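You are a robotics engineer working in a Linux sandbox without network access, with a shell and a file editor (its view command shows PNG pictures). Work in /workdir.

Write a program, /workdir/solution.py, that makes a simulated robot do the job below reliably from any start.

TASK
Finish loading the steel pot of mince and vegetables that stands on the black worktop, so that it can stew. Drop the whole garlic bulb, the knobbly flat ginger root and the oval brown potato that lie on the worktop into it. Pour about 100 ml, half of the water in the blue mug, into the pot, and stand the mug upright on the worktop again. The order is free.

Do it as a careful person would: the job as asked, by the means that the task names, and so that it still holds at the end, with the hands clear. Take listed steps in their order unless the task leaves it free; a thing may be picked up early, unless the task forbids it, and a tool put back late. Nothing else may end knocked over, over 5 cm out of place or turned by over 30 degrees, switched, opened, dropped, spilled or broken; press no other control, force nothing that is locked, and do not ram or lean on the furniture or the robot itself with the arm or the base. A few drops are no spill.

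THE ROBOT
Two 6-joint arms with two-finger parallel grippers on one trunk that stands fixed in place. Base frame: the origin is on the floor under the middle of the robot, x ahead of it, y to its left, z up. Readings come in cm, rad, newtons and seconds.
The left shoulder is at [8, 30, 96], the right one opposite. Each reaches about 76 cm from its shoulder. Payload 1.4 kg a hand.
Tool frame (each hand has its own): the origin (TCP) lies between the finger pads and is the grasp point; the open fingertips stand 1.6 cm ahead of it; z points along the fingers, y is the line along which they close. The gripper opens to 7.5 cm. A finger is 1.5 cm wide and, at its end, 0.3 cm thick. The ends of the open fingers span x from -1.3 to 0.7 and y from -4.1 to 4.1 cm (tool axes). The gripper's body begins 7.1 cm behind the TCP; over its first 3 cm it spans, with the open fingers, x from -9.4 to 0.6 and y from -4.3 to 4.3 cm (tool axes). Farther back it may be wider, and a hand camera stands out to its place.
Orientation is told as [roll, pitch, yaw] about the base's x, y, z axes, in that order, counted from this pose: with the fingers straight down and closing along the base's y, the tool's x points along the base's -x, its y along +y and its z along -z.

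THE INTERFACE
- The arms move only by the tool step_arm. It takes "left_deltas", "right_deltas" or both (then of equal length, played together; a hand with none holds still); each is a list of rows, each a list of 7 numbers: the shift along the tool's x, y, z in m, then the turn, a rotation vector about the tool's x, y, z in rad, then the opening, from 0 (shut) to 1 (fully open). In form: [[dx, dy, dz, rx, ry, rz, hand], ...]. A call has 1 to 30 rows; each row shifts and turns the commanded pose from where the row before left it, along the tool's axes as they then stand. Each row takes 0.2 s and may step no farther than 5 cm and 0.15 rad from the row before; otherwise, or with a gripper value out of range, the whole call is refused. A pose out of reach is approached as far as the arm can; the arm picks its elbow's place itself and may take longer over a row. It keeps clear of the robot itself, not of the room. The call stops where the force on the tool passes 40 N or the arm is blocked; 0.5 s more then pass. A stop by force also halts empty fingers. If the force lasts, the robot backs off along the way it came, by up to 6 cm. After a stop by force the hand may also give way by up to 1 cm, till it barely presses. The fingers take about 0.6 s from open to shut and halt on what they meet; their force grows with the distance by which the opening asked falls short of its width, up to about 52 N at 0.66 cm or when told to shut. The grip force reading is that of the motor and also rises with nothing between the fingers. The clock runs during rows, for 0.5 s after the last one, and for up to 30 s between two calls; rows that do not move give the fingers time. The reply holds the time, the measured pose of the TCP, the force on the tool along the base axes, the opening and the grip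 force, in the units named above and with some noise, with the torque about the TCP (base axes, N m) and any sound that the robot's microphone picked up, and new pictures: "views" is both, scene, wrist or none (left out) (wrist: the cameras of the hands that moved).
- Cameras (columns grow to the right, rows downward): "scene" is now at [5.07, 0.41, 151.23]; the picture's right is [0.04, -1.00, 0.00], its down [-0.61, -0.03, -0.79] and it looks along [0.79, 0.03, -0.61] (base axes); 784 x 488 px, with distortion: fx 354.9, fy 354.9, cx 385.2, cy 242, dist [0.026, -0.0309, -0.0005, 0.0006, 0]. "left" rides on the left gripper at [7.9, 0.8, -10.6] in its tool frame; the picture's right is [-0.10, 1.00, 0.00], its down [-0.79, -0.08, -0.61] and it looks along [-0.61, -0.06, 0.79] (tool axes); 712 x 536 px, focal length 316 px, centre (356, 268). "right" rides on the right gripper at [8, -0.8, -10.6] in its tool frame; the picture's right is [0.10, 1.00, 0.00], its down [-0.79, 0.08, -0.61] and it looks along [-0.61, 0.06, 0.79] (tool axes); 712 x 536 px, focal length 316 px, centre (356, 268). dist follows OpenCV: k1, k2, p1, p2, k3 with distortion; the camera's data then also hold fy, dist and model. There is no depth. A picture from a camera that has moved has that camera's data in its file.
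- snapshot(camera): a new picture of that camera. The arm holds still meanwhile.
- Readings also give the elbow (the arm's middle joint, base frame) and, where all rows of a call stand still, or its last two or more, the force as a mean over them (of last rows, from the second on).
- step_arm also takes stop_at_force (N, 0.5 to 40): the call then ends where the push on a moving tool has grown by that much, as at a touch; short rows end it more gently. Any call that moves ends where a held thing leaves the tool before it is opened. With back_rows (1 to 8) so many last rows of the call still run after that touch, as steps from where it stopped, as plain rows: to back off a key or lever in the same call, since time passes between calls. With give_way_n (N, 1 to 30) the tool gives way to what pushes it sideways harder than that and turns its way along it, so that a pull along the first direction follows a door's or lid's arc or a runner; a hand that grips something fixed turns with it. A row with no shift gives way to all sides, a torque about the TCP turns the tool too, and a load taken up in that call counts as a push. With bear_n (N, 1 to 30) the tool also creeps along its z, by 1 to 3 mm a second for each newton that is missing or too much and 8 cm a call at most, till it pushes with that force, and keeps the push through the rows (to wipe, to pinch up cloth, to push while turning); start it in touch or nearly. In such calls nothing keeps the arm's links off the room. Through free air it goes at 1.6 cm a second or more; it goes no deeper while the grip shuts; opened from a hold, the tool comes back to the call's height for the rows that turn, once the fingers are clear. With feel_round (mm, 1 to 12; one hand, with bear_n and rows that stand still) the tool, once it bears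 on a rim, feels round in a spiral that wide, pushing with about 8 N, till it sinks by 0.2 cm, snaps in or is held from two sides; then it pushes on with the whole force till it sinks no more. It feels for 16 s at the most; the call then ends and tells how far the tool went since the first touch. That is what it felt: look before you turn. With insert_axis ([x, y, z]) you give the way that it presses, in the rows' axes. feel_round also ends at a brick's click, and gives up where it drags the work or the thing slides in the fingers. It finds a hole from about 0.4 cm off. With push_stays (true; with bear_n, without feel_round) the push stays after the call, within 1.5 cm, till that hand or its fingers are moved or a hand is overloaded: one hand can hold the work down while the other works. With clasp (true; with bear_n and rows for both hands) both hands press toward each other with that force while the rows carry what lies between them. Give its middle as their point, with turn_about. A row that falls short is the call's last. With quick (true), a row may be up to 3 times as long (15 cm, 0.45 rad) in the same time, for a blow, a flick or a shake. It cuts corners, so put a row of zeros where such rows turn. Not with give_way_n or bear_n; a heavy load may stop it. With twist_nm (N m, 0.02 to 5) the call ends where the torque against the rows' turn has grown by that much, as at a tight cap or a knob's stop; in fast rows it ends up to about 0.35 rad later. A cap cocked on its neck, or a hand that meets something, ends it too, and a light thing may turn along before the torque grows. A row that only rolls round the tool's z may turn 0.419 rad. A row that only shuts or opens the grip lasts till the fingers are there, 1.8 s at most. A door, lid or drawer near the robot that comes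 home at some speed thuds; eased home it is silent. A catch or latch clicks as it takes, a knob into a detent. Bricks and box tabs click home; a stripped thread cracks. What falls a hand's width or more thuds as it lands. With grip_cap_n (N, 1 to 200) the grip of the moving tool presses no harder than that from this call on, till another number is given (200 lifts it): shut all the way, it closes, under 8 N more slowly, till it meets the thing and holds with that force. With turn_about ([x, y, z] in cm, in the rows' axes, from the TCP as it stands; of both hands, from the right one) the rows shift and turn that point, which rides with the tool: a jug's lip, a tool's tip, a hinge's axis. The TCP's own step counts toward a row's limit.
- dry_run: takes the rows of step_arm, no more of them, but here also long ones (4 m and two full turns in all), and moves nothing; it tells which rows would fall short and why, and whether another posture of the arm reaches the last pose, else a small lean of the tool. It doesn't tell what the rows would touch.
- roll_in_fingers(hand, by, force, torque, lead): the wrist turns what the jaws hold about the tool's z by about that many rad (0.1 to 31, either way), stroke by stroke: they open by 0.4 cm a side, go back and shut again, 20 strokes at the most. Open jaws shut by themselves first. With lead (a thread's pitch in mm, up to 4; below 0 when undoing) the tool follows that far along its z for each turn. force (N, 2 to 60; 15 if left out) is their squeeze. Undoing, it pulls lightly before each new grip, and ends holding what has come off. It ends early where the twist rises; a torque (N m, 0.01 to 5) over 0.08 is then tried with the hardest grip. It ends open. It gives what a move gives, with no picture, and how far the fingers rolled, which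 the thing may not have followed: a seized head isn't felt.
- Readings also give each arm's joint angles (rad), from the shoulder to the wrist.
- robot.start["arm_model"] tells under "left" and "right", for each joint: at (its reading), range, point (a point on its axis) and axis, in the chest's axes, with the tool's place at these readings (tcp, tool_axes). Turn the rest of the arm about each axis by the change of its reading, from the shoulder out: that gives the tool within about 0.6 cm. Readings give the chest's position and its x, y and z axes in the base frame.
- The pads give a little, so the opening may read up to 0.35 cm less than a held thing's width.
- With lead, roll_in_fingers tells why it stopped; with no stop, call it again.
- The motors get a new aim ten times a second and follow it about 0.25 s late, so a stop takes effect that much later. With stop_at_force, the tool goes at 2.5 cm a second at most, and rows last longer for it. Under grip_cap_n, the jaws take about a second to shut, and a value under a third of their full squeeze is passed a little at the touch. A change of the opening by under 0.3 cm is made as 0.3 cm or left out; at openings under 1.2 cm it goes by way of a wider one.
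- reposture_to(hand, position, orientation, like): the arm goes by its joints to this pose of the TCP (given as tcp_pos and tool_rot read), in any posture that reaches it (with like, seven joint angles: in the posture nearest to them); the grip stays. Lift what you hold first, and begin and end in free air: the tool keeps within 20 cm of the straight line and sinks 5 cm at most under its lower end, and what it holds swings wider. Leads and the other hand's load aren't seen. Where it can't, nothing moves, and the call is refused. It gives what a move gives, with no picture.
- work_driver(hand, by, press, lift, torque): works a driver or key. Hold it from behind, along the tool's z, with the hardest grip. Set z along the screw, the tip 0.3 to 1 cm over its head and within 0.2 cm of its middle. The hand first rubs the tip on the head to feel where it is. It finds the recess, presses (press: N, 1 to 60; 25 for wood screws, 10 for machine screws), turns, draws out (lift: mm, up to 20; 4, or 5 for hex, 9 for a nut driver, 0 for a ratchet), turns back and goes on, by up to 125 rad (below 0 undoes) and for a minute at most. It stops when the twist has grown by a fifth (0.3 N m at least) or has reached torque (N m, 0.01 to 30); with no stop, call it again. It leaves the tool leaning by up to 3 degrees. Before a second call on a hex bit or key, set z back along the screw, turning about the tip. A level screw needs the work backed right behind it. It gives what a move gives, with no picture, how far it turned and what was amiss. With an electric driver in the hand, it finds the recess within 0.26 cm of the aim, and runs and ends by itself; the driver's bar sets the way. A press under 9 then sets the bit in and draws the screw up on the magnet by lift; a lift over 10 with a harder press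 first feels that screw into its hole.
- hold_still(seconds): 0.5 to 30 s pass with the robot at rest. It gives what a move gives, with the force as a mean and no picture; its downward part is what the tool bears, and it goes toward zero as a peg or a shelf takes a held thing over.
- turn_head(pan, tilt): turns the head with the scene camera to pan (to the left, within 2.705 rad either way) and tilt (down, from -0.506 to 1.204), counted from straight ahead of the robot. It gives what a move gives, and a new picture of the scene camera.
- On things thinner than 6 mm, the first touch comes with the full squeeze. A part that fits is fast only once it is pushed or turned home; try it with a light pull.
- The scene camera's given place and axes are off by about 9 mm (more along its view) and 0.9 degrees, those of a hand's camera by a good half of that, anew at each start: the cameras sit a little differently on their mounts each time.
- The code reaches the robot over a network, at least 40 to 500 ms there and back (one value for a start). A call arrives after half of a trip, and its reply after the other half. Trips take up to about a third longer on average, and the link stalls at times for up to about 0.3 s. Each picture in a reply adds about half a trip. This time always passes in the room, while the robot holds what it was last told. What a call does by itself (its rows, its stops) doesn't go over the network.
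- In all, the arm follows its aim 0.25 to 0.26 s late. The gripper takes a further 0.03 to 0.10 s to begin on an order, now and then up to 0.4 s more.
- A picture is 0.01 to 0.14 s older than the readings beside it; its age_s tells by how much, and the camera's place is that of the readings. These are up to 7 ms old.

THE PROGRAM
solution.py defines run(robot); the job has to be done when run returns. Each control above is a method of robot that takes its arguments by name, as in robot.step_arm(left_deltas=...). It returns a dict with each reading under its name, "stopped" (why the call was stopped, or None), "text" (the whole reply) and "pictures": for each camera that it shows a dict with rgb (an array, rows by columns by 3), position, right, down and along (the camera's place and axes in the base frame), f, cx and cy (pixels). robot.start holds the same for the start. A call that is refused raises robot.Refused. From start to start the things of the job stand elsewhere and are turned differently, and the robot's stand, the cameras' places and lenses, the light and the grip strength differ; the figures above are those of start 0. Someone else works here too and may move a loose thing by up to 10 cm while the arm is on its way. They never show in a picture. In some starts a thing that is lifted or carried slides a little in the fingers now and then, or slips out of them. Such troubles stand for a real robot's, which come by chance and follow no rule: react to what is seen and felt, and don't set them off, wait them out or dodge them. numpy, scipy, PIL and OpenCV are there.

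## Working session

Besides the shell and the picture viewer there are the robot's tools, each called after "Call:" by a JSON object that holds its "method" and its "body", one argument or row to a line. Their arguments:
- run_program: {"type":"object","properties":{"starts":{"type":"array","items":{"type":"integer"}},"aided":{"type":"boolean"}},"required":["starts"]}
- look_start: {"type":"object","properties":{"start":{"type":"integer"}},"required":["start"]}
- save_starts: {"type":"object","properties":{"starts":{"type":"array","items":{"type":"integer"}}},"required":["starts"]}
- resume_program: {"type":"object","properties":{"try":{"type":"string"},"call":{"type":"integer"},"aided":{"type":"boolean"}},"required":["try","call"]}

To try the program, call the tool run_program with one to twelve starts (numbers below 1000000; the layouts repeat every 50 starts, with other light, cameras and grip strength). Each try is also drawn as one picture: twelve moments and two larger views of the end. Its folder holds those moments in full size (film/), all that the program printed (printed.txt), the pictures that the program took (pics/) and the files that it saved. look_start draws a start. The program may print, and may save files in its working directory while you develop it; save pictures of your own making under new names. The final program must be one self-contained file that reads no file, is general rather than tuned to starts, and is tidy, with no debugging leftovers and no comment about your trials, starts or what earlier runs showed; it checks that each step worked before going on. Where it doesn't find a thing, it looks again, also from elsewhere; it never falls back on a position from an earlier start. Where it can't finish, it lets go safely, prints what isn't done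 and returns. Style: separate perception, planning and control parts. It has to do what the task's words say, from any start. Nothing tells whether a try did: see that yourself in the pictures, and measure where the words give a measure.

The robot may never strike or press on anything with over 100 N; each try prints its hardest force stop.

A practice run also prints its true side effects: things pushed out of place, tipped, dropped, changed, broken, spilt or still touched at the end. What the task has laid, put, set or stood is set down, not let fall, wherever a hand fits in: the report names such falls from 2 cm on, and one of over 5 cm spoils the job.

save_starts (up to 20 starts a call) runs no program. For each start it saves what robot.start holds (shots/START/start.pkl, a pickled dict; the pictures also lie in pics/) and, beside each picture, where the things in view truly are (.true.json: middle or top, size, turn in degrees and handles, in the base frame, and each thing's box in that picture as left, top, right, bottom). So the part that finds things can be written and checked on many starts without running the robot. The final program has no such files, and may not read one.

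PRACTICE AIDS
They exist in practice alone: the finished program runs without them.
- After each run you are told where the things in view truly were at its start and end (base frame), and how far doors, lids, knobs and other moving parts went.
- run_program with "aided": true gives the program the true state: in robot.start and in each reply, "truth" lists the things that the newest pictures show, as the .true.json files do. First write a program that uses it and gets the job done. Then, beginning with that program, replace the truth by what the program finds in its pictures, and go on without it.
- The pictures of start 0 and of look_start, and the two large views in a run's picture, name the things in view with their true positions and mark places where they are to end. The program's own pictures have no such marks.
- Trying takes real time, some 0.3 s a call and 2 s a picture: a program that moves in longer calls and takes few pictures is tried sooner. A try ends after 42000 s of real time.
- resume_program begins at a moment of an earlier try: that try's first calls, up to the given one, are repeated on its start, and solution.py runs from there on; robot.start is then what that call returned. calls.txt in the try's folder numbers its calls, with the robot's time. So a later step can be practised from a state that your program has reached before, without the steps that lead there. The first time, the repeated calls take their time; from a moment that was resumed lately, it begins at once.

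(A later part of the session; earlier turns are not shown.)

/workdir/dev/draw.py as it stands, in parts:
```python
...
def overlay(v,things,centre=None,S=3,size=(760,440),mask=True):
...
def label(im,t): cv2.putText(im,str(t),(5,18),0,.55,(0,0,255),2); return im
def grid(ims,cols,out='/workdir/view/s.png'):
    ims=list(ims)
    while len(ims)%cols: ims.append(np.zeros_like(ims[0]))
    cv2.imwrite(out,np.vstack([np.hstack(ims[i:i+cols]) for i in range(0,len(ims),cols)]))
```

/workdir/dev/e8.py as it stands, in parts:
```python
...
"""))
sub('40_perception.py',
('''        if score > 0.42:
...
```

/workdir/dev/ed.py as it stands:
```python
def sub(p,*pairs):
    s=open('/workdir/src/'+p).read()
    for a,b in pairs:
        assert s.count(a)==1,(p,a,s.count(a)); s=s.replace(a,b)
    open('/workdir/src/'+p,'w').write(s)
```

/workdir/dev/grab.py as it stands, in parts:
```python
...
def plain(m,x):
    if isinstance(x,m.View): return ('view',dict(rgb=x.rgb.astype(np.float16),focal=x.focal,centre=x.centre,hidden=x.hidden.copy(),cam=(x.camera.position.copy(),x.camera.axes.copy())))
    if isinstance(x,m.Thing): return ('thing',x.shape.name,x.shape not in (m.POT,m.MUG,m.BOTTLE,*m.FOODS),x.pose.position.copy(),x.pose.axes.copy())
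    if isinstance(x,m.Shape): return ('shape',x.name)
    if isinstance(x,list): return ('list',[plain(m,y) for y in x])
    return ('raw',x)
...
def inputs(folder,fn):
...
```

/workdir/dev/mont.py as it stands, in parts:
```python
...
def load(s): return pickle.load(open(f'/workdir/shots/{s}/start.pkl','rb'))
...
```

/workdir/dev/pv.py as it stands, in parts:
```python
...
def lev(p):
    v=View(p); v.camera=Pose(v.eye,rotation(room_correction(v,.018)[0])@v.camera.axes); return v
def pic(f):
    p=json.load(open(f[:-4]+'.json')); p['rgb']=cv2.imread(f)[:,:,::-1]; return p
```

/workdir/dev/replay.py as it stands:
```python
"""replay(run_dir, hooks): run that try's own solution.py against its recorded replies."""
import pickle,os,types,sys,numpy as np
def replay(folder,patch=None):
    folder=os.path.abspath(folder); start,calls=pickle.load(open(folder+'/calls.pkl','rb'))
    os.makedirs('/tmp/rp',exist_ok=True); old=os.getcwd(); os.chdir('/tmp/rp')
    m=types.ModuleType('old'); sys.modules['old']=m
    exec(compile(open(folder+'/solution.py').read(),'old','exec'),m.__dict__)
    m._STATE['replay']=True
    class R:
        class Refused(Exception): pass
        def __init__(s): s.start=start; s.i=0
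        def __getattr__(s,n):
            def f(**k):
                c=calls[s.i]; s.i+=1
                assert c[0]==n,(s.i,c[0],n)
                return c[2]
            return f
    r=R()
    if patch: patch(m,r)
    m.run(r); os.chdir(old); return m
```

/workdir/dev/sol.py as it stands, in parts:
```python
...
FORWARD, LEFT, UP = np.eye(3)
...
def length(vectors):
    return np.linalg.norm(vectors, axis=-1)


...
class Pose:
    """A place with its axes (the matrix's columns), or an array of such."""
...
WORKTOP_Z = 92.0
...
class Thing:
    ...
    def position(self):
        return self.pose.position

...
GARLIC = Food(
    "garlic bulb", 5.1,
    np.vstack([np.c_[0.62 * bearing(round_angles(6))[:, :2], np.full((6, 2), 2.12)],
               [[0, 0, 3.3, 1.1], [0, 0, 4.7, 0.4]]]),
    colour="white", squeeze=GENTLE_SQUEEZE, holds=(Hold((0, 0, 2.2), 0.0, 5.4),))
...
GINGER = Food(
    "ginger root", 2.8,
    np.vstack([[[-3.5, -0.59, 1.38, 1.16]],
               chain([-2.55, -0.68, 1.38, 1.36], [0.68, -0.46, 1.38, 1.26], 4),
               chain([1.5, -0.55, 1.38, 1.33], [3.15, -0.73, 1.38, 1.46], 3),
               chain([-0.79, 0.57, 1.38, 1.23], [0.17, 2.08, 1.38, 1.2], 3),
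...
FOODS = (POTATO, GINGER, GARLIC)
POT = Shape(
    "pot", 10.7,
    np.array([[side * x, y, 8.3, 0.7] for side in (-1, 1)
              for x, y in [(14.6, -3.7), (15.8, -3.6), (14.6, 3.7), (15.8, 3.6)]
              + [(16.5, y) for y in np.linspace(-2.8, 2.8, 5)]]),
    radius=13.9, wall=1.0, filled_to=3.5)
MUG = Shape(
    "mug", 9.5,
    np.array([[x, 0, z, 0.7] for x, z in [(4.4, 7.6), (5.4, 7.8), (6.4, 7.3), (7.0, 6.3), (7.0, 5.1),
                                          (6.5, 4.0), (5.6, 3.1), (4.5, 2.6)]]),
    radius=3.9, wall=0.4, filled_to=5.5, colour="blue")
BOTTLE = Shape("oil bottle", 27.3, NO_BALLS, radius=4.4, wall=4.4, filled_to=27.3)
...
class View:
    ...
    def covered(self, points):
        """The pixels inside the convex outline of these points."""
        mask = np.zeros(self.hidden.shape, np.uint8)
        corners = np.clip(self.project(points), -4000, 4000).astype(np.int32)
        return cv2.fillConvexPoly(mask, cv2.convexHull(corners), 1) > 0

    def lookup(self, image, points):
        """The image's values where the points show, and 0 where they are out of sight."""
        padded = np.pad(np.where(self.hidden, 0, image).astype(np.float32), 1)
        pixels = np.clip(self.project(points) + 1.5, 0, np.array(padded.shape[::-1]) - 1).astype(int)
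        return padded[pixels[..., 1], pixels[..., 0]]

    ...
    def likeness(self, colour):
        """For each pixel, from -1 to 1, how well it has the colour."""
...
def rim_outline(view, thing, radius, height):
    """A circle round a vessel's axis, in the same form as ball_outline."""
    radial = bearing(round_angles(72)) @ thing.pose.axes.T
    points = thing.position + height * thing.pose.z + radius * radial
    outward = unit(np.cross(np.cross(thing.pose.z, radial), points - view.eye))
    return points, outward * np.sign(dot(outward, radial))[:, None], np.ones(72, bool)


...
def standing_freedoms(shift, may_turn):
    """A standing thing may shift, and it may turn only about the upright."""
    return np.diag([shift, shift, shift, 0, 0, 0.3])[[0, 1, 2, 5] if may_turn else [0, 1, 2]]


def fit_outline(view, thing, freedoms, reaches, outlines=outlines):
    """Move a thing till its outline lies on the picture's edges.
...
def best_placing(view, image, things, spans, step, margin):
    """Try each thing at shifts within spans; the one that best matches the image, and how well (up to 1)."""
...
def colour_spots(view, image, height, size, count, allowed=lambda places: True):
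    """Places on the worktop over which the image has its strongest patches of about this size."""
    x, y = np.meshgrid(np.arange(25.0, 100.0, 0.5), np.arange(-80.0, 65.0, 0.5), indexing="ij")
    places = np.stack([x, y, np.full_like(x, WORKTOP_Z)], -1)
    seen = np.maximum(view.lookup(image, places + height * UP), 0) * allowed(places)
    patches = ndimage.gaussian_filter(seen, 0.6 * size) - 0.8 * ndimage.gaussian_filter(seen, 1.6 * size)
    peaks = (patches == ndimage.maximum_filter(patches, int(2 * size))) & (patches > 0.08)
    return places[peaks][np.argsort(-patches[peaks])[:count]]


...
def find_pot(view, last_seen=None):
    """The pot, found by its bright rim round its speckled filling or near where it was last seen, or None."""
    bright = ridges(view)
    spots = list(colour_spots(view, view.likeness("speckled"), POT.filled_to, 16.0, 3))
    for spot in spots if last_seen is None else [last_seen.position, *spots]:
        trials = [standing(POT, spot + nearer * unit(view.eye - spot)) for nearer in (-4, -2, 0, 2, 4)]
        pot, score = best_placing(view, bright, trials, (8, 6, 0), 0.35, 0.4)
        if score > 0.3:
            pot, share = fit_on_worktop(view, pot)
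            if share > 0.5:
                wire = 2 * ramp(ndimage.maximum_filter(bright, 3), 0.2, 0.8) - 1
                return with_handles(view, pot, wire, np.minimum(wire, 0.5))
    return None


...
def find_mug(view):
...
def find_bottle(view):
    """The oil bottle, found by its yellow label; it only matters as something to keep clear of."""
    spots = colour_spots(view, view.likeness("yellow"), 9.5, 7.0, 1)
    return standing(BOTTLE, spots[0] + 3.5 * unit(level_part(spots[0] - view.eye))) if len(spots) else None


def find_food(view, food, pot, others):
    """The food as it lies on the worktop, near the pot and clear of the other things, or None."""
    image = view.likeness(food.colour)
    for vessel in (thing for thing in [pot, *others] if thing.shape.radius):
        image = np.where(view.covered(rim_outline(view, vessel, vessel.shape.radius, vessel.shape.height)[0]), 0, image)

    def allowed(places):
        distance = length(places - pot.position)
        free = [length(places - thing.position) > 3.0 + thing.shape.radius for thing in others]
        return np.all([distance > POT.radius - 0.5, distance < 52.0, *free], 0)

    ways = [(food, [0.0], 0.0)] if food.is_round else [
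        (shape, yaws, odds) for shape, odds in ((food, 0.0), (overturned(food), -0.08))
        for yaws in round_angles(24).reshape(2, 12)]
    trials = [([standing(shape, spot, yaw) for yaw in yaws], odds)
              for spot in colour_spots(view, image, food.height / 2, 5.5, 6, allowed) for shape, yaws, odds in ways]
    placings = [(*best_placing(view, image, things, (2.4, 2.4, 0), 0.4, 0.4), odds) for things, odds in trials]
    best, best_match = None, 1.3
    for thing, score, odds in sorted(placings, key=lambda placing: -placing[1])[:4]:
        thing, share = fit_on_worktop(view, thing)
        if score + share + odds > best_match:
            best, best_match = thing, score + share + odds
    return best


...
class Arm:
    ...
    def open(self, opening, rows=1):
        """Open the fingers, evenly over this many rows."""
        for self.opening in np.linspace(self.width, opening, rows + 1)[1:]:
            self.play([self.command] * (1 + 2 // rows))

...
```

```bash
cd /workdir; cat src/60_control.py; cat src/30_robot.py; cat dev/grab.py
```

```text
# ======================================================================================
# Control
# ======================================================================================

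ROW_SECONDS = 0.2
LANDMARK_TOLERANCE = 1.7


class Mishap(Exception):
    """A step did not work out as it should have."""


def required(value, problem):
    if value is None:
        raise Mishap(problem)
    return value


class Arm:
    """Moves one arm along planned postures, and learns from its camera where the hand truly is.

    The true joint angles differ from those read by offsets, and the scene as the head saw it is shifted
    against the arm; a Kalman filter tracks both. The soft joints are commanded ahead of the aim by what
    the load, the friction and the last error call for.
    """
    FRICTION = np.radians([0.22, 0.42, 0.35, 0.3, 0.18, 0.22])

    def __init__(self, robot, side):
        self.robot, self.side = robot, side
        self.motors, self.linkage = Linkage(side), Linkage(side)
        self.reply = robot.start
        self.command = self.read_pose
        self.opening = FULL_OPENING
        self.mount = self.read_pose.inverse() @ View(robot.start["pictures"][side]).camera
        self.lead, self.way = np.zeros((2, 6))
        self.doubt = np.diag(np.r_[np.radians([1.5, 1.0, 1.0, 3.0, 3.0, 3.5]), 1.0, 1.0, 0.5] ** 2)
        self.load = NO_LOAD
        self.tolerance = LANDMARK_TOLERANCE

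    def reading(self, name):
        return self.reply[f"{self.side}_{name}"]

    @property
    def read_pose(self):
        axes = Rotation.from_euler("xyz", self.reading("tool_rot")).as_matrix() @ FINGERS_DOWN
        return Pose(np.array(self.reading("tcp_pos"), float), axes)

    @property
    def joints(self):
        return self.motors.joints(self.read_pose) + self.linkage.offsets

    @property
    def tool(self):
        return self.linkage.pose(self.joints)

    @property
    def width(self):
        return self.reading("width")

    def command_for(self, joints, sag):
        """The pose to command so that the joints come to rest in this posture."""
        return self.motors.pose(joints - self.linkage.offsets - sag + self.lead + self.FRICTION * self.way)

    def play(self, poses, **options):
        """Send the tool through these commanded poses, one row for each."""
        rows, grip = [], np.clip(self.opening / FULL_OPENING, 0, 1)
        for pose in poses:
            step = self.command.inverse() @ pose
            turn = rotation_vector(step.axes)
            count = max(1, math.ceil(length(step.position) / 4.5), math.ceil(length(turn) / 0.14))
            for k in range(count):
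                shift = rotation(-turn * k / count) @ step.position / count / 100
                rows.append([float(value) for value in (*shift, *(turn / count), grip)])
            self.command = pose
        for first in range(0, len(rows), 30):
            try:
                self.reply = self.robot.step_arm(**{f"{self.side}_deltas": rows[first:first + 30]}, **options)
                notes = [str(note) for name, note in self.reply.items() if "out of reach" in name]
                reason = self.reply["stopped"] or "; ".join(notes)
            except self.robot.Refused as refusal:
                reason = str(refusal)
            if reason:
                self.take_up_after_stop(reason)
                raise Mishap(f"the {self.side} arm was stopped ({reason})")

    def take_up_after_stop(self, reason):
        """A stop drops the command to where the tool was, and a load that is left bends the joints anew."""
        if "left the tool" in reason:
            self.load = NO_LOAD
        if self.load[3] and "blocked" in reason:
            lag = self.linkage.lag(self.joints, self.load)
            self.linkage.most_lag = np.clip(lag + 0.01, 0.09, self.linkage.most_lag)
        self.way = np.sign(self.linkage.sag(self.joints, self.load))
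        self.infer_command()

    def infer_command(self):
        """Take the command to be what holds the arm, free in the air, where it is."""
        self.lead = np.zeros(6)
        self.command = self.command_for(self.joints, self.linkage.sag(self.joints, self.load))

    def follow(self, path, speed=18.0, turn_speed=0.5, load=None, rest=0):
        """Go along a path of postures, easing in and out; the load changes to the given one on the way."""
        poses = self.linkage.pose(path)
        turns = length(rotation_vector(poses.axes[1:] @ np.swapaxes(poses.axes[:-1], 1, 2)))
        steps = np.maximum(length(np.diff(poses.position, axis=0)) / speed, turns / turn_speed)
        times = np.cumsum(np.r_[0, steps + 1e-6])
        load = self.load if load is None else load
        count = max(math.ceil(1.4 * times[-1] / ROW_SECONDS) + 1, 2 if load is self.load else 6)
        lead, previous, commands = self.lead, path[0], []
        for part in np.arange(1, count + 1) / count:
            eased = part - 0.7 * math.sin(TURN * part) / TURN
            joints = np.array([np.interp(eased * times[-1], times, column) for column in path.T])
            self.way = np.clip(self.way + (joints - previous) / 0.002, -1, 1)
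            self.lead = lead * (0.4 + 0.6 * math.exp(-length(joints - path[0]) / 0.4))
            sag = (1 - eased) * self.linkage.sag(joints, self.load) + eased * self.linkage.sag(joints, load)
            commands.append(self.command_for(joints, sag))
            previous = joints
        self.load = load
        self.play(commands + commands[-1:] * rest)

    def settle(self, goal, tolerance=0.2, tries=4):
        """Work off what is left of the error at a posture. Returns the remaining distance of the TCP."""
        aim = self.linkage.pose(goal)
        for attempt in range(tries + 1):
            miss = length(self.tool.position - aim.position)
            twist = length(rotation_vector(self.tool.axes @ aim.axes.T))
            if (miss < tolerance and twist < 0.06 * tolerance) or attempt == tries:
                return miss
            self.lead = np.clip(self.lead + 0.7 * (goal - self.joints), -0.06, 0.06)
            self.follow(np.array([goal, goal]))

    def move_straight(self, goal, speed=6.0, **options):
        path = straight_path(self.linkage, self.tool, goal)
        if self.linkage.margin(path[-1]) < -0.15:
            raise Mishap(f"the {self.side} arm cannot reach that far")
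        self.follow(path, speed, **options)
        return path[-1]

    def shut(self, squeeze):
        self.opening = 0.0
        self.play([self.command] * 5, grip_cap_n=squeeze)

    def open(self, opening, rows=1):
        """Open the fingers, evenly over this many rows."""
        for self.opening in np.linspace(self.width, opening, rows + 1)[1:]:
            self.play([self.command] * (1 + 2 // rows))

    def wait(self, seconds):
        self.play([self.command] * max(1, round(seconds / ROW_SECONDS)))

    def picture(self):
        self.play([self.command], views="wrist")
        return View(self.reply["pictures"][self.side])

    def calibrate_camera(self):
        """With the open hand before the tiled wall: find the camera's mount and the hand's true bearing."""
        view = self.picture()
        mount = camera_mount(view, self.read_pose)
        if mount is not None:
            self.mount = mount
        self.level(view)
        return mount is not None

    def look(self):
        return self.level(self.picture())

    def level(self, view):
        """Correct the hand's orientation by the room's straight edges in its view, and place the view."""
        view.camera = self.tool @ self.mount
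        hide_hand(view, self.tool, self.width)
        slopes = np.c_[self.linkage.jacobian(self.joints, self.tool.position)[3:], np.zeros((3, 3))]
        self.doubt[:6, :6] += np.eye(6) * 0.005 ** 2
        doubt = math.sqrt(np.trace(slopes @ self.doubt @ slopes.T) / 3)
        correction, noise = room_correction(view, doubt)
        self.learn(slopes, correction, noise + np.eye(3) * 0.004 ** 2)
        view.camera = self.tool @ self.mount
        return view

    def locate(self, view, thing, may_turn=False):
        """Find a standing thing in this arm's view and use it as a landmark. Returns it as seen.

        A thing that is well off its place may have been moved. Only if it is still off after the head
        has looked again is the error taken to be the arm's.
        """
        slopes = np.c_[self.linkage.jacobian(self.joints, thing.position)[:3], np.eye(3)]
        self.doubt[6:, 6:] += np.eye(3) * 0.25 ** 2
        seen = required(find_again(view, thing, 3.2, may_turn), f"the {thing.shape.name} is not where it was")
        error, noise = thing.position - seen.position, np.diag([0.45, 0.45, 0.05]) ** 2
        if length(error) > self.tolerance:
            self.tolerance += LANDMARK_TOLERANCE
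            self.doubt[6:, 6:] += np.eye(3) * 0.7 ** 2
            raise Mishap(f"the {thing.shape.name} is {length(error):.1f} cm from where it was")
        self.tolerance = LANDMARK_TOLERANCE
        in_view = view.camera.inverse() @ seen.pose
        self.learn(slopes, error, noise)
        view.camera = self.tool @ self.mount
        pose = view.camera @ in_view
        return standing(thing.shape, pose.position, azimuth(pose.axes[:, 0]))

    def learn(self, slopes, error, noise):
        gain = self.doubt @ slopes.T @ np.linalg.inv(slopes @ self.doubt @ slopes.T + noise)
        change = gain @ error
        self.linkage.offsets = self.linkage.offsets + change[:6]
        self.linkage.base = self.linkage.base + change[6:]
        self.doubt = self.doubt - gain @ slopes @ self.doubt


def head_view(robot, pan, tilt):
    """A levelled picture of the scene camera."""
    view = View(robot.turn_head(pan=pan, tilt=tilt)["pictures"]["scene"])
    view.camera = Pose(view.eye, rotation(room_correction(view, 0.018)[0]) @ view.camera.axes)
    return view


# ======================================================================================
# Model of the robot
# ======================================================================================

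FINGERS_DOWN = np.diag([-1.0, 1.0, -1.0])
FULL_OPENING = 7.5
FINGERTIP = np.array([-0.3, 0.0, 1.6])
FINGER_WEDGE = 0.82
OFF_THE_FINGERS = np.array([math.sin(FINGER_WEDGE / 2), 0.0, math.cos(FINGER_WEDGE / 2)])
FINGER_APEX = np.array([0.45, 3.88, 1.55])
NO_LOAD = np.zeros(4)


def tool_axes(heading, pitch, roll=0.0):
    """The fingers lean toward the heading by pitch from straight down, then roll about themselves."""
    return about(UP, heading) @ about(-LEFT, pitch) @ FINGERS_DOWN @ about(UP, roll)


def hand_balls(opening):
    """Balls that cover the hand and its camera, in the tool frame."""
    balls = []
    for z, back, radius in [(1.35, -1.3, 0.22), (0.6, -2.1, 0.3), (-0.4, -3.2, 0.42), (-1.6, -4.5, 0.6),
                            (-3.2, -6.4, 0.9), (-5.4, -9.0, 1.35)]:
        count = 3 if z > -1 else 4 if z > -3 else 5
        for x in np.linspace(back + radius, 0.7 - radius, count):
            balls += [[x, side * (opening / 2 + radius), z, radius] for side in (-1, 1)]
    rail = max(3.0, opening / 2 + 0.8, 5.2 - opening / 2)
    balls += [[x, y, -8.4, 2.0] for x in (-8.0, -4.4, -0.8) for y in (-rail, 0, rail)]
    balls += [[-4.4, 0, z, 3.4] for z in (-12.0, -15.5, -19.0)]
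    balls += [[x, 0, -12.2, 1.6] for x in (0.5, 3.0, 5.5)] + [[8.7, 0, -11.6, 2.5]]
    return np.array(balls)


class Linkage:
    """Kinematics and statics of one arm, for single postures or poses as well as arrays of them."""
    SHOULDER_OUT, UPPER_ARM, FOREARM, WRIST_LINK, ELBOW_CRANK = 2.0, 26.4, 25.23, 7.4, 0.2395
    WRIST_TO_TCP = np.array([4.41, 0.0, 16.67])
    LOWEST = np.array([-1.5, -1.3, 0.52, -1.5, -1.5, -2.0])
    HIGHEST = np.array([1.5, 1.75, 2.95, 1.5, 1.5, 2.0])
    STIFFNESS = np.array([80.0, 71.0, 67.0, 10.4, 6.7, 8.1])

    def __init__(self, side):
        self.sign = 1 if side == "left" else -1
        self.base = np.array([6.0, 30.0 * self.sign, 96.0])
        self.offsets = np.zeros(6)      # the true joint angles less those that are read
        self.most_lag = 0.125           # a joint that lags its command by much more counts as blocked

    def frames(self, joints):
        """A point on each joint's axis, the axes' directions and the tool's pose."""
        swing, shoulder, elbow, wrist, yaw, roll = np.moveaxis(joints, -1, 0)
        out, normal = bearing(swing), bearing(swing + math.pi / 2)

        def from_upright(angle):
            return np.sin(angle)[..., None] * out + np.cos(angle)[..., None] * UP

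        def mixed(first, second, angle):
            return np.cos(angle)[..., None] * first + np.sin(angle)[..., None] * second

        link = from_upright(shoulder + elbow + wrist)
        yaw_axis = from_upright(shoulder + elbow + wrist - math.pi / 2)
        z, y = mixed(link, normal, yaw), mixed(normal, -link, yaw)
        axes = np.stack([mixed(-yaw_axis, -y, roll), mixed(y, -yaw_axis, roll), z], -1)
        at_shoulder = self.base + self.SHOULDER_OUT * out
        at_elbow = at_shoulder + self.UPPER_ARM * from_upright(shoulder)
        at_wrist = at_elbow + self.FOREARM * from_upright(shoulder + elbow - self.ELBOW_CRANK)
        at_hand = at_wrist + self.WRIST_LINK * link
        points = np.stack([self.base + 0 * out, at_shoulder, at_elbow, at_wrist, at_hand, at_hand], -2)
        directions = np.stack([UP + 0 * out, normal, normal, normal, yaw_axis, -z], -2)
        return points, directions, Pose(at_hand + axes @ self.WRIST_TO_TCP, axes)

    def pose(self, joints):
        return self.frames(joints)[2]

    def joints(self, pose, within_reach=False):
        """The posture for a tool pose. For one too far off it is overstretched, or else falls short."""
        hand = pose.position - pose.axes @ self.WRIST_TO_TCP - self.base
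        swing = azimuth(hand)
        out = bearing(swing)
        yaw = np.arcsin(np.clip(dot(pose.z, bearing(swing + math.pi / 2)), -1, 1))
        pitch = np.arctan2(dot(pose.z, out), -pose.z[..., 2])
        under = -np.cos(pitch)[..., None] * out - np.sin(pitch)[..., None] * UP
        roll = np.arctan2(dot(under, pose.axes[..., 1]), dot(under, pose.axes[..., 0]))
        ahead = dot(hand, out) - self.SHOULDER_OUT - self.WRIST_LINK * np.sin(pitch)
        above = hand[..., 2] + self.WRIST_LINK * np.cos(pitch)
        upper, fore = self.UPPER_ARM, self.FOREARM
        cosine = (ahead ** 2 + above ** 2 - upper ** 2 - fore ** 2) / (2 * upper * fore)
        bend = np.arccos(np.clip(cosine, -1, 1)) - np.sqrt(np.maximum(cosine - 1, 0))
        if within_reach:
            bend = np.maximum(bend, self.LOWEST[2] - self.ELBOW_CRANK + 0.05)
        shoulder = np.arctan2(ahead, above) - np.arctan2(fore * np.sin(bend), upper + fore * np.cos(bend))
        elbow = bend + self.ELBOW_CRANK
        return np.stack([swing, shoulder, elbow, math.pi - pitch - shoulder - elbow, yaw, roll], -1)

    def margin(self, joints):
        """How far the nearest joint is from the end of its useful range; below 0 it is past it."""
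        read = joints - self.offsets
        return np.minimum(read - self.LOWEST, self.HIGHEST - read).min(-1)

    def clipped(self, joints):
        return np.clip(joints - self.offsets, self.LOWEST + 0.05, self.HIGHEST - 0.05) + self.offsets

    def jacobian(self, joints, point):
        """How a point that rides on the hand shifts (first three rows) and turns with each joint."""
        points, directions, _ = self.frames(joints)
        return np.vstack([np.cross(directions, point - points).T, directions.T])

    def sag(self, joints, load):
        """How far a load (x, y, z in the tool frame, and kg) bends each of the soft joints."""
        points, directions, pose = self.frames(joints)
        levers = np.cross(directions, pose.carry(load[None, :3]) - points)[..., 2]
        return -levers * load[3] * 0.0981 / self.STIFFNESS

    def lag(self, joints, load):
        """The most by which a joint that bears the load stays behind its command."""
        sag = self.sag(joints, load)
        return (np.abs(sag) + np.maximum(np.sign(sag) * self.offsets, 0)).max(-1)

    def body(self, joints, riders):
        """Centres and radii of balls that cover the forearm, the wrist and what rides on the tool."""
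        points, directions, pose = self.frames(joints)
        elbow, wrist, hand = points[..., 2, :], points[..., 3, :], points[..., 4, :]
        links = np.stack([(elbow + wrist) / 2, (elbow + 3 * wrist) / 4, wrist,
                          hand + 5.5 * directions[..., 4, :]], -2)
        centres = np.concatenate([pose.carry(riders[:, :3]), links], -2)
        return centres, np.r_[riders[:, 3], 4.0, 4.0, 4.5, 3.8]


"""grab.py folder: pickle the inputs of the perception calls of a run (plain data) to folder/inputs.pkl"""
import sys,pickle; sys.path.insert(0,'/workdir/dev')
from replay import replay
import numpy as np
def plain(m,x):
    if isinstance(x,m.View): return ('view',dict(rgb=x.rgb.astype(np.float16),focal=x.focal,centre=x.centre,hidden=x.hidden.copy(),cam=(x.camera.position.copy(),x.camera.axes.copy())))
    if isinstance(x,m.Thing): return ('thing',x.shape.name,x.shape not in (m.POT,m.MUG,m.BOTTLE,*m.FOODS),x.pose.position.copy(),x.pose.axes.copy())
    if isinstance(x,m.Shape): return ('shape',x.name)
    if isinstance(x,list): return ('list',[plain(m,y) for y in x])
    return ('raw',x)
def grab(folder,names=('find_held_mug','find_again','find_pot','find_water','patches_in_pot','find_food','find_mug')):
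    out=[]
    def patch(m,r):
        for n in names:
            def w(f,n=n):
                def g(*a):
                    args=[plain(m,x) for x in a]; res=f(*a)
                    h=[h for h in m._STATE['job'].hands if h.held is not None]
                    out.append(dict(fn=n,i=r.i,args=args,res=plain(m,res),truth=m._STATE.get('truth'),tool=(h[0].arm.tool.position,h[0].arm.tool.axes) if h else None)); return res
                return g
            setattr(m,n,w(getattr(m,n)))
    replay(folder,patch); pickle.dump(out,open(folder+'/inputs.pkl','wb'))
def inputs(folder,fn):
    import sol
    sh={s.name:s for s in (sol.POT,sol.MUG,sol.BOTTLE,*sol.FOODS)}
    def back(x):
        if x[0]=='view':
            v=object.__new__(sol.View); d=x[1]; v.rgb=d['rgb'].astype(np.float32); v.focal=d['focal']; v.centre=d['centre']; v.hidden=d['hidden']; v.camera=sol.Pose(*d['cam']); return v
        if x[0]=='thing': return sol.Thing(sol.overturned(sh[x[1]]) if x[2] else sh[x[1]],sol.Pose(x[3],x[4]))
        if x[0]=='shape': return sh[x[1]]
        if x[0]=='list': return [back(y) for y in x[1]]
        return x[1]
    return [dict(c,args=[back(a) for a in c['args']],res=back(c['res'])) for c in pickle.load(open(folder+'/inputs.pkl','rb')) if c['fn']==fn]
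if __name__=='__main__':
    for f in sys.argv[1:]: grab(f)
```

```bash
cd /workdir; cat dev/pv.py; cat dev/draw.py; cat dev/fc.py; ls runs/024_start40 runs/024_start40/pics | head -120; ls runs/024_start*/inputs.pkl
```

```text
import sys,pickle,json,glob; sys.path.insert(0,'/workdir/dev')
from sol import *; from draw import *
np.set_printoptions(suppress=True,precision=2,linewidth=200)
def lev(p):
    v=View(p); v.camera=Pose(v.eye,rotation(room_correction(v,.018)[0])@v.camera.axes); return v
def pic(f):
    p=json.load(open(f[:-4]+'.json')); p['rgb']=cv2.imread(f)[:,:,::-1]; return p
from sol import *
def overlay(v,things,centre=None,S=3,size=(760,440),mask=True):
    im=v.rgb[:,:,::-1].copy()
    if mask: im[v.hidden]=im[v.hidden]*.6+np.array([60,0,0])
    im=im.clip(0,255).astype(np.uint8)
    u=v.centre if centre is None else v.project(np.asarray(centre,float)); o=np.array(size)/2-S*u
    im=cv2.warpAffine(im,np.array([[S,0,o[0]],[0,S,o[1]]]),size,flags=cv2.INTER_CUBIC if S>1 else cv2.INTER_AREA)
    for th in things:
        if th is None: continue
        if th.shape is BOTTLE: P=[rim_outline(v,th,4.4,h)[0] for h in (0,15)]
        else:
            P=[o_[0][o_[2]] for _,o_ in outlines(v,th)]
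            if th.shape.radius: P.append(th.balls[:,:3])
        for p in v.project(np.vstack(P))*S+o: cv2.circle(im,(int(p[0]*4),int(p[1]*4)),4,(0,255,0),-1,cv2.LINE_AA,2)
    return im
def label(im,t): cv2.putText(im,str(t),(5,18),0,.55,(0,0,255),2); return im
def grid(ims,cols,out='/workdir/view/s.png'):
    ims=list(ims)
    while len(ims)%cols: ims.append(np.zeros_like(ims[0]))
    cv2.imwrite(out,np.vstack([np.hstack(ims[i:i+cols]) for i in range(0,len(ims),cols)]))
from grab import inputs
from draw import *
import sol,sys,glob,pickle
np.set_printoptions(suppress=True,precision=1,linewidth=200,floatmode='fixed',sign=' ')
ims=[]; last=None
for f in sorted(glob.glob('/workdir/runs/023_start*/inputs.pkl')):
    for c in inputs(f[:-11],'find_again'):
        v,t,span=c['args']; s=f.split('/')[-2][9:]
        if t.shape.colour!='tan': continue
        first=not (last and last[0]==s and c["i"]-last[1]<=4 and last[2]); r=find_again(v,t,span,first); o=c["res"]; last=(s,c["i"],first and o is not None and length(o.position-t.position)<1.7)
        d=lambda f:'None' if f is None else '%s %4.0f'%(f.position-t.position,np.degrees(azimuth(f.pose.axes[:,0])))
        if r is None or o is None or length(r.position-o.position)>.45 or abs(azimuth(r.pose.axes[:,0])-azimuth(o.pose.axes[:,0]))>.05:
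            print(s,c['i'],t.shape.name[:3],d(o),'|',d(r),flush=True)
        if (s,c['i']) in [('64',14),('64',18),('64',24),('64',26),('73',33),('38',45),('101',30),('36',32)]: ims.append(label(overlay(v,[r],t.position+UP,S=1.5,size=(480,400)),f"{s} {c['i']}"))
grid(ims,4)
runs/024_start40:
calls.pkl
calls.txt
dbg.txt
film
film.png
pics
printed.txt
solution.py

runs/024_start40/pics:
000_left.json
000_left.png
000_right.json
000_right.png
000_scene.json
000_scene.png
005_right.json
005_right.png
012_left.json
012_left.png
015_scene.json
015_scene.png
018_left.json
018_left.png
022_left.json
022_left.png
030_scene.json
030_scene.png
038_scene.json
038_scene.png
039_scene.json
039_scene.png
042_right.json
042_right.png
044_right.json
044_right.png
059_scene.json
059_scene.png
062_right.json
062_right.png
064_scene.json
064_scene.png
067_right.json
067_right.png
069_right.json
069_right.png
078_scene.json
078_scene.png
083_scene.json
083_scene.png
084_scene.json
084_scene.png
085_scene.json
085_scene.png
086_scene.json
086_scene.png
088_left.json
088_left.png
091_left.json
091_left.png
093_scene.json
093_scene.png
094_scene.json
094_scene.png
095_scene.json
095_scene.png
096_scene.json
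096_scene.png
097_scene.json
097_scene.png
098_scene.json
098_scene.png
099_scene.json
099_scene.png
100_scene.json
100_scene.png
101_scene.json
101_scene.png
102_scene.json
102_scene.png
103_scene.json
103_scene.png
104_scene.json
104_scene.png
105_scene.json
105_scene.png
106_scene.json
106_scene.png
107_scene.json
107_scene.png
108_scene.json
108_scene.png
109_scene.json
109_scene.png
110_scene.json
110_scene.png
111_scene.json
111_scene.png
112_scene.json
112_scene.png
114_left.json
114_left.png
117_left.json
117_left.png
120_scene.json
120_scene.png
121_scene.json
121_scene.png
122_scene.json
122_scene.png
123_scene.json
123_scene.png
124_scene.json
124_scene.png
125_scene.json
125_scene.png
127_right.json
127_right.png
130_right.json
runs/024_start45/inputs.pkl
```

```bash
cd /workdir; mkdir -p /tmp/hv; cat > dev/ff.py <<'E'
"""cache first head views"""
from pv import *
import os,sol
from grab import plain
fs=[]
for d in sorted(glob.glob('/workdir/runs/02[0-4]_start*')+glob.glob('/workdir/runs/01[6-9]_start*')):
    ps=sorted(glob.glob(d+'/pics/*_scene.png'))
    if len(ps)>1: fs.append((os.path.basename(d),ps[1]))
print(len(fs))
out=[]
for n,f in fs:
    v=lev(pic(f)); pot=find_pot(v)
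    if pot is None: print(n,'no pot'); continue
    o=[t for t in (pot,find_mug(v),find_bottle(v)) if t is not None]
    out.append((n,plain(sol,v),[plain(sol,t) for t in o]))
pickle.dump(out,open('/tmp/hv/first.pkl','wb'))
E
time python3 dev/ff.py; ls runs/024_start*/inputs.pkl
```

```text
55
runs/024_start40/inputs.pkl
runs/024_start45/inputs.pkl
real	0m56.626s
user	0m31.736s
sys	0m1.580s
```

```bash
cd /workdir; pkill xargs; cat > dev/ff2.py <<'E'
from pv import *
import sol
sh={s.name:s for s in (POT,MUG,BOTTLE,*FOODS)}
def back(x):
    if x[0]=='view':
        v=object.__new__(sol.View); d=x[1]; v.rgb=d['rgb'].astype(np.float32); v.focal=d['focal']; v.centre=d['centre']; v.hidden=d['hidden']; v.camera=sol.Pose(*d['cam']); return v
    return Thing(sh[x[1]],Pose(x[3],x[4]))
D=[(n,back(v),[back(t) for t in o]) for n,v,o in pickle.load(open('/tmp/hv/first.pkl','rb'))]
def spots(view,image,height,size,mask,allowed):
    x, y = np.meshgrid(np.arange(25.0, 100.0, 0.5), np.arange(-80.0, 65.0, 0.5), indexing="ij")
    places = np.stack([x, y, np.full_like(x, WORKTOP_Z)], -1)
    seen = np.maximum(view.lookup(image, places + height * UP), 0) * mask(places)
    patches = ndimage.gaussian_filter(seen, 0.6 * size) - 0.8 * ndimage.gaussian_filter(seen, 1.6 * size)
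    peaks = (patches == ndimage.maximum_filter(patches, int(2 * size))) & (patches > 0.08) & allowed(places)
    return places[peaks][np.argsort(-patches[peaks])],patches
if __name__=='__main__':
  for n,v,o in D:
    pot=o[0]; line=n
    for food,off in ((GARLIC,(-13,12)),(GINGER,(-11,-15))):
        image = v.likeness(food.colour)
        for vessel in o: image = np.where(v.covered(rim_outline(v, vessel, vessel.shape.radius, vessel.shape.height)[0]), 0, image)
        d=lambda p:length(p-pot.position)
        free=lambda p:np.all([d(p)>POT.radius-.5,*[length(p-t.position)>3+t.shape.radius for t in o]],0)
        al=lambda p:free(p)&(d(p)<52)
        one=lambda p:1
        line+=' | '
        for mask in (one,al,free):
            s,_=spots(v,image,food.height/2,5.5,mask,al); e=length(s[:,:2]-pot.position[:2]-off); k=np.argmin(e)
            line+=' %2d/%2d %.1f'%(k,len(s),e[k])
    print(line)
E
time python3 dev/ff2.py
```

```text
017_start101 |   0/38 1.0  1/37 1.5  0/37 1.5 |   1/ 7 0.4  1/ 7 0.6  1/ 7 0.6
017_start107 |   0/35 1.0  1/36 1.4  0/35 1.4 |   1/ 7 0.7  1/ 8 0.6  1/ 8 0.6
018_start107 |   0/35 1.0  2/37 1.5  0/35 1.5 |   1/ 7 0.6  1/ 7 0.6  1/ 7 0.6
018_start108 |   0/35 0.9  1/40 1.4  0/37 1.4 |   1/ 7 0.3  1/ 7 0.9  1/ 7 0.9
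018_start109 |   0/35 0.8  9/34 1.3  3/35 1.3 |   1/ 8 0.7  1/ 8 0.4  1/ 8 0.4
018_start110 |   0/33 1.3  3/34 1.8  2/33 1.8 |   0/ 7 0.6  1/ 8 1.0  1/ 7 1.0
018_start111 |   0/33 0.8  2/36 1.3  0/34 1.3 |   1/ 8 0.3  1/ 8 0.7  1/ 8 0.7
018_start112 |   0/35 0.7  1/38 1.2  0/36 1.2 |   0/ 7 0.5  1/ 7 0.5  1/ 7 0.5
019_start105 |   0/34 0.3  7/33 0.9  3/34 0.9 |   1/ 7 0.7  1/ 7 0.7  1/ 7 0.7
019_start110 |   0/35 1.3  2/36 1.3  0/35 1.3 |   0/ 7 0.5  1/ 7 0.6  1/ 7 0.6
019_start50 |   0/32 1.0  4/33 1.5  1/33 1.5 |   1/ 7 0.0  1/ 7 0.7  1/ 7 0.7
019_start54 |   0/35 0.5  8/35 1.4  4/36 1.4 |   1/ 5 0.7  1/ 5 0.8  1/ 5 0.8
020_start113 |   1/35 0.7  9/33 1.2  3/35 1.2 |   1/ 9 0.3  1/ 9 0.6  1/ 9 0.6
020_start114 |   0/30 0.7  1/32 1.2  0/31 1.2 |   1/ 7 0.9  1/ 7 0.2  1/ 7 0.2
020_start115 |   0/35 1.1  1/35 1.6  0/34 1.6 |   1/ 7 0.6  1/ 7 0.8  1/ 7 0.8
020_start116 |   0/37 0.8  7/36 1.1  4/37 1.1 |   1/ 7 0.4  1/ 7 0.8  1/ 7 0.8
020_start117 |   0/37 1.4  1/36 1.4  0/38 1.4 |   1/ 5 0.4  1/ 5 1.0  1/ 5 1.0
020_start118 |   0/33 0.7  2/34 1.2  0/34 1.2 |   1/ 5 0.4  1/ 5 0.4  1/ 5 0.4
020_start119 |   0/35 1.2  1/37 1.7  0/36 1.7 |   1/ 6 0.5  1/ 6 0.8  1/ 6 0.8
021_start20 |   0/32 0.7  5/34 1.1  2/33 1.1 |   1/ 9 0.9  1/ 9 0.4  1/ 9 0.4
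021_start21 |   0/28 1.4  1/27 1.7  0/29 1.7 |   1/ 4 0.3  1/ 4 0.6  1/ 4 0.6
021_start22 |   0/34 0.8  4/33 1.1  2/34 1.1 |   1/ 7 0.9  1/ 7 0.5  1/ 7 0.5
021_start23 |   0/34 0.6  2/35 1.2  0/33 1.2 |   0/ 7 0.4  1/ 7 0.8  1/ 7 0.8
022_start101 |   0/34 0.7  1/35 1.3  0/34 1.3 |   1/ 8 0.3  1/ 8 0.6  1/ 8 0.6
022_start122 |   0/29 1.2  1/33 1.7  0/30 1.7 |   1/ 7 0.3  1/ 7 0.5  1/ 7 0.5
022_start50 |   0/34 1.0  4/34 1.5  1/34 1.5 |   1/ 7 0.1  1/ 6 0.8  1/ 7 0.8
022_start64 |   0/30 1.0  2/31 1.4  0/30 1.4 |   1/ 6 0.6  1/ 6 0.5  1/ 6 0.5
022_start68 |   0/30 0.8  1/30 1.1  0/30 1.1 |   1/ 5 0.4  1/ 5 0.6  1/ 5 0.6
022_start70 |   0/33 1.3  1/33 1.3  0/33 1.3 |   1/ 8 0.7  1/ 8 0.7  1/ 8 0.7
022_start71 |   0/28 1.6  1/27 2.1  0/28 2.1 |   1/ 6 0.5  1/ 6 0.8  1/ 6 0.8
022_start72 |   0/31 1.2  1/32 1.6  0/31 1.6 |   1/ 7 0.4  1/ 7 0.5  1/ 7 0.5
023_start101 |   0/35 0.8  1/36 1.3  0/36 1.3 |   1/ 9 0.2  1/ 9 0.6  1/ 9 0.6
023_start122 |   0/30 1.4  1/31 1.8  0/30 1.8 |   1/ 7 0.2  1/ 7 0.5  1/ 7 0.5
023_start36 |   0/34 1.0  3/34 1.4  0/35 1.4 |   0/ 7 0.6  1/ 7 0.7  1/ 7 0.7
023_start37 |   0/30 1.6  2/30 1.6  1/30 1.6 |   1/ 6 0.6  1/ 6 0.7  1/ 6 0.7
023_start38 |   0/31 0.8  3/31 1.3  0/31 1.3 |   1/ 6 0.8  1/ 6 0.4  1/ 6 0.4
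023_start50 |   0/32 1.1  4/32 1.6  1/32 1.6 |   1/ 6 0.1  1/ 6 0.8  1/ 6 0.8
023_start64 |   0/29 0.9  1/32 1.4  0/31 1.4 |   1/ 7 0.7  1/ 7 0.5  1/ 7 0.5
023_start68 |   0/31 0.8  1/30 1.7  0/31 1.7 |   1/ 5 0.4  1/ 5 0.5  1/ 5 0.5
023_start70 |   0/34 1.3  1/33 1.4  0/34 1.4 |   1/ 9 0.7  1/ 9 0.7  1/ 9 0.7
023_start71 |   0/26 1.5  1/27 1.9  0/27 1.9 |   1/ 7 0.4  1/ 5 0.6  1/ 6 0.6
023_start72 |   0/32 1.3  1/32 1.7  0/33 1.7 |   1/ 7 0.3  1/ 7 0.8  1/ 7 0.8
023_start73 |   0/32 0.9  3/35 1.3  1/32 1.3 |   1/ 8 0.8  1/ 8 0.5  1/ 8 0.5
024_start39 |   0/35 1.1  1/33 1.6  0/34 1.6 |   1/ 7 0.5  1/ 7 0.6  1/ 7 0.6
024_start40 |   0/36 0.7 11/38 1.4  5/37 1.4 |   1/ 6 1.3  1/ 6 0.3  1/ 6 0.3
024_start41 |   1/32 0.7  4/29 1.1  1/33 1.1 |   1/ 6 0.9  1/ 6 0.5  1/ 6 0.5
024_start42 |   0/36 0.5  5/39 1.4  1/37 1.4 |   1/ 6 0.7  1/ 6 0.5  1/ 6 0.5
024_start43 |   0/39 0.4  7/36 0.8  3/38 0.8 |   1/ 8 0.7  1/ 8 0.4  1/ 8 0.4
024_start44 |   0/32 0.7 10/33 0.9  5/33 0.9 |   1/ 7 1.1  3/ 7 0.4  3/ 7 0.4
024_start45 |   0/30 0.5  5/30 1.4  2/30 1.4 |   1/ 6 1.3  1/ 6 0.3  1/ 6 0.3
024_start46 |   0/35 0.7  8/36 1.1  3/36 1.1 |   1/ 8 0.9  1/ 8 0.2  1/ 8 0.2
024_start47 |   0/34 0.8  3/34 1.3  0/34 1.3 |   1/ 6 0.7  1/ 6 0.3  1/ 6 0.3
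024_start48 |   0/33 1.2  1/33 1.7  0/34 1.7 |   1/ 7 0.4  1/ 6 1.1  1/ 7 1.1
024_start49 |   0/36 0.5  8/36 1.1  3/35 1.1 |   1/ 8 0.9  1/ 8 0.5  1/ 8 0.5
024_start73 |   0/32 0.9  3/35 1.3  1/32 1.3 |   1/ 8 0.9  1/ 8 0.9  1/ 8 0.9
real	0m12.851s
user	0m7.416s
sys	0m0.505s
```

```bash
cd /workdir; cp -r src src_v7; cat > /tmp/e.py <<'E'
import sys; sys.path.insert(0,'/workdir/dev')
from ed import sub
sub('40_perception.py',
('''    """Places on the worktop over which the image has its strongest patches of about this size."""
''','''    """Places on the worktop over which the image has its strongest patches of about this size.

    A second pass blanks the places that are not allowed, as a patch may merge with what shows there.
    """
'''),
('''    seen = np.maximum(view.lookup(image, places + height * UP), 0) * allowed(places)
    patches = ndimage.gaussian_filter(seen, 0.6 * size) - 0.8 * ndimage.gaussian_filter(seen, 1.6 * size)
    peaks = (patches == ndimage.maximum_filter(patches, int(2 * size))) & (patches > 0.08)
    return places[peaks][np.argsort(-patches[peaks])[:count]]
''','''    whole, free, spots = np.maximum(view.lookup(image, places + height * UP), 0), allowed(places), []
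    for seen in (whole, whole * free):
        patches = ndimage.gaussian_filter(seen, 0.6 * size) - 0.8 * ndimage.gaussian_filter(seen, 1.6 * size)
        peaks = (patches == ndimage.maximum_filter(patches, int(2 * size))) & (patches > 0.08) & free
        strongest = places[peaks][np.argsort(-patches[peaks])[:count]]
        spots += [spot for spot in strongest if all(length(spot - other) > size / 4 for other in spots)]
    return spots
'''),
('spots = list(colour_spots(view, view.likeness("speckled"), POT.filled_to, 16.0, 3))','spots = colour_spots(view, view.likeness("speckled"), POT.filled_to, 16.0, 3)'),
('if len(spots) else None','if spots else None'),
('food.height / 2, 5.5, 6, allowed)','food.height / 2, 5.5, 5, allowed)'))
E
python3 /tmp/e.py; ps aux | grep grab | head -3; cat > dev/fb.py <<'E'
from grab import inputs
from draw import *
import sol,sys,glob,pickle
np.set_printoptions(suppress=True,precision=1,linewidth=200,floatmode='fixed',sign=' ')
ims=[]
for s in (40,45):
    for c in inputs('/workdir/runs/024_start%d'%s,'find_again'):
        v,t,span,mt=c['args']; o=c['res']
        if t.shape is not GARLIC: continue
        print(s,c['i'],None if o is None else o.position-t.position)
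        image = cv2.GaussianBlur(v.likeness("white").astype(np.float32), (0, 0), 1.5)
        f,_=best_placing(v,image,[t],(span,)*3,.45,.55); f,sc=best_placing(v,image,[f],(.6,)*3,.15,.35)
        g,sh=fit_outline(v,f,standing_freedoms(1.,False),(.6,.35,.2,.15)); print('   ',f.position-t.position,round(sc,2),g.position-t.position,round(sh,2))
        ims.append(label(overlay(v,[g],t.position+2*UP,S=1.2,size=(400,330)),f"{s} {c['i']}"))
        w=object.__new__(View); w.__dict__.update(v.__dict__); w.rgb=np.dstack([128+120*image]*3)
        ims.append(overlay(w,[t],t.position+2*UP,S=1.2,size=(400,330)))
grid(ims,4)
E
python3 dev/fb.py
```

```text
agent    11070  0.0  0.0   4320  2648 ?        S    09:13   0:00 grep grab
40 68 [-0.1  0.5 -0.5]
    [ 0.6  0.0 -0.6] 0.56 [-0.1  0.5 -0.5] 0.6
40 70 None
    [ 2.0 -2.6 -0.6] 0.41 [ 1.8 -2.1 -1.0] 0.41
40 93 [ 0.6  0.3 -0.2]
    [ 1.6 -0.4 -0.5] 0.5 [ 0.6  0.3 -0.2] 0.62
40 96 None
    [ 1.5 -2.1 -0.5] 0.4 [ 0.4 -0.5 -0.2] 0.41
40 195 [ 0.6  0.3 -0.8]
    [ 0.9  0.1 -0.6] 0.55 [ 0.6  0.3 -0.8] 0.64
40 199 [ 1.1 -1.5 -0.4]
    [ 1.4 -1.9 -0.3] 0.44 [ 1.1 -1.5 -0.4] 0.44Traceback (most recent call last):
  File "/workdir/dev/fb.py", line 7, in <module>
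    for c in inputs('/workdir/runs/024_start%d'%s,'find_again'):
             ~~~~~~^^^^^^^^^^^^^^^^^^^^^^^^^^^^^^^^^^^^^^^^^^^^
  File "/workdir/dev/grab.py", line 33, in inputs
    return [dict(c,args=[back(a) for a in c['args']],res=back(c['res'])) for c in pickle.load(open(folder+'/inputs.pkl','rb')) if c['fn']==fn]
                                                                                  ~~~~~~~~~~~^^^^^^^^^^^^^^^^^^^^^^^^^^^^^^^^^
EOFError: Ran out of input
```

```bash
cd /workdir; ls -la runs/024_start*/inputs.pkl; cat /tmp/grab.log; sed -i 's/for s in (40,45)/for s in (40,)/' dev/fb.py; python3 dev/fb.py; free -m
```

```text
-rw-r--r-- 1 agent agent 407288637 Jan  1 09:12 runs/024_start40/inputs.pkl
-rw-r--r-- 1 agent agent 160793042 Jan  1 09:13 runs/024_start44/inputs.pkl
-rw-r--r-- 1 agent agent 147442083 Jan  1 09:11 runs/024_start45/inputs.pkl
-rw-r--r-- 1 agent agent 356496004 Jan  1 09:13 runs/024_start46/inputs.pkl
Looking again: the ginger root is 2.2 cm from where it was.
Looking again: the garlic bulb is not where it was.
Looking again: the garlic bulb is not to be seen.
Looking again: the garlic bulb is not to be seen.
Looking again: the right arm was stopped (stopped in row 13 (right hand): the held thing left the tool; the commanded pose is now the measured one).
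Done: the three foods are in the pot, and about 2 ml of water.
Traceback (most recent call last):
  File "/workdir/dev/grab.py", line 35, in <module>
    for f in sys.argv[1:]: grab(f)
                           ~~~~^^^
  File "/workdir/dev/grab.py", line 22, in grab
    replay(folder,patch); pickle.dump(out,open(folder+'/inputs.pkl','wb'))
                          ~~~~~~~~~~~^^^^^^^^^^^^^^^^^^^^^^^^^^^^^^^^^^^^^
TypeError: cannot pickle 'dict_values' object
Looking again: the right arm was stopped (stopped in row 9 (right hand): the held thing left the tool; the commanded pose is now the measured one).
Looking again: the ginger root is 7.5 cm from where it was.
Looking again: the garlic bulb is not where it was.
Looking again: the garlic bulb is not to be seen.
Looking again: the garlic bulb is not to be seen.
Looking again: the garlic bulb is not to be seen.
Looking again: the garlic bulb is not where it was.
Looking again: the garlic bulb is not to be seen.
Looking again: the garlic bulb is not to be seen.
Looking again: the garlic bulb is not to be seen.
Looking again: the garlic bulb is 1.9 cm from where it was.
Looking again: the garlic bulb is not to be seen.
Looking again: the garlic bulb is not to be seen.
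Looking again: the garlic bulb is not to be seen.
Not done: the garlic bulb is not seen in the pot.
Looking again: the garlic bulb is not to be seen.
Done: the three foods are in the pot, and about 0 ml of water.
Looking again: the pot has been moved.
Looking again: the garlic bulb is not to be seen.
Looking again: the garlic bulb is not to be seen.
Looking again: the garlic bulb is not to be seen.
Looking again: the garlic bulb is not to be seen.
Looking again: the garlic bulb is not to be seen.
Looking again: the garlic bulb is not to be seen.
Looking again: the garlic bulb is not to be seen.
Looking again: the garlic bulb is not to be seen.
Looking again: the garlic bulb is not to be seen.
Looking again: the garlic bulb is not to be seen.
Looking again: the garlic bulb is not to be seen.
Looking again: the garlic bulb is not to be seen.
Not done: the garlic bulb is not seen in the pot.
40 68 [-0.1  0.5 -0.5]
    [ 0.6  0.0 -0.6] 0.56 [-0.1  0.5 -0.5] 0.6
40 70 None
    [ 2.0 -2.6 -0.6] 0.41 [ 1.8 -2.1 -1.0] 0.41
40 93 [ 0.6  0.3 -0.2]
    [ 1.6 -0.4 -0.5] 0.5 [ 0.6  0.3 -0.2] 0.62
40 96 None
    [ 1.5 -2.1 -0.5] 0.4 [ 0.4 -0.5 -0.2] 0.41
40 195 [ 0.6  0.3 -0.8]
    [ 0.9  0.1 -0.6] 0.55 [ 0.6  0.3 -0.8] 0.64
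40 199 [ 1.1 -1.5 -0.4]
    [ 1.4 -1.9 -0.3] 0.44 [ 1.1 -1.5 -0.4] 0.44
               total        used        free      shared  buff/cache   available
Mem:            3984         834        1592          13        1800        3150
Swap:              0           0           0
```

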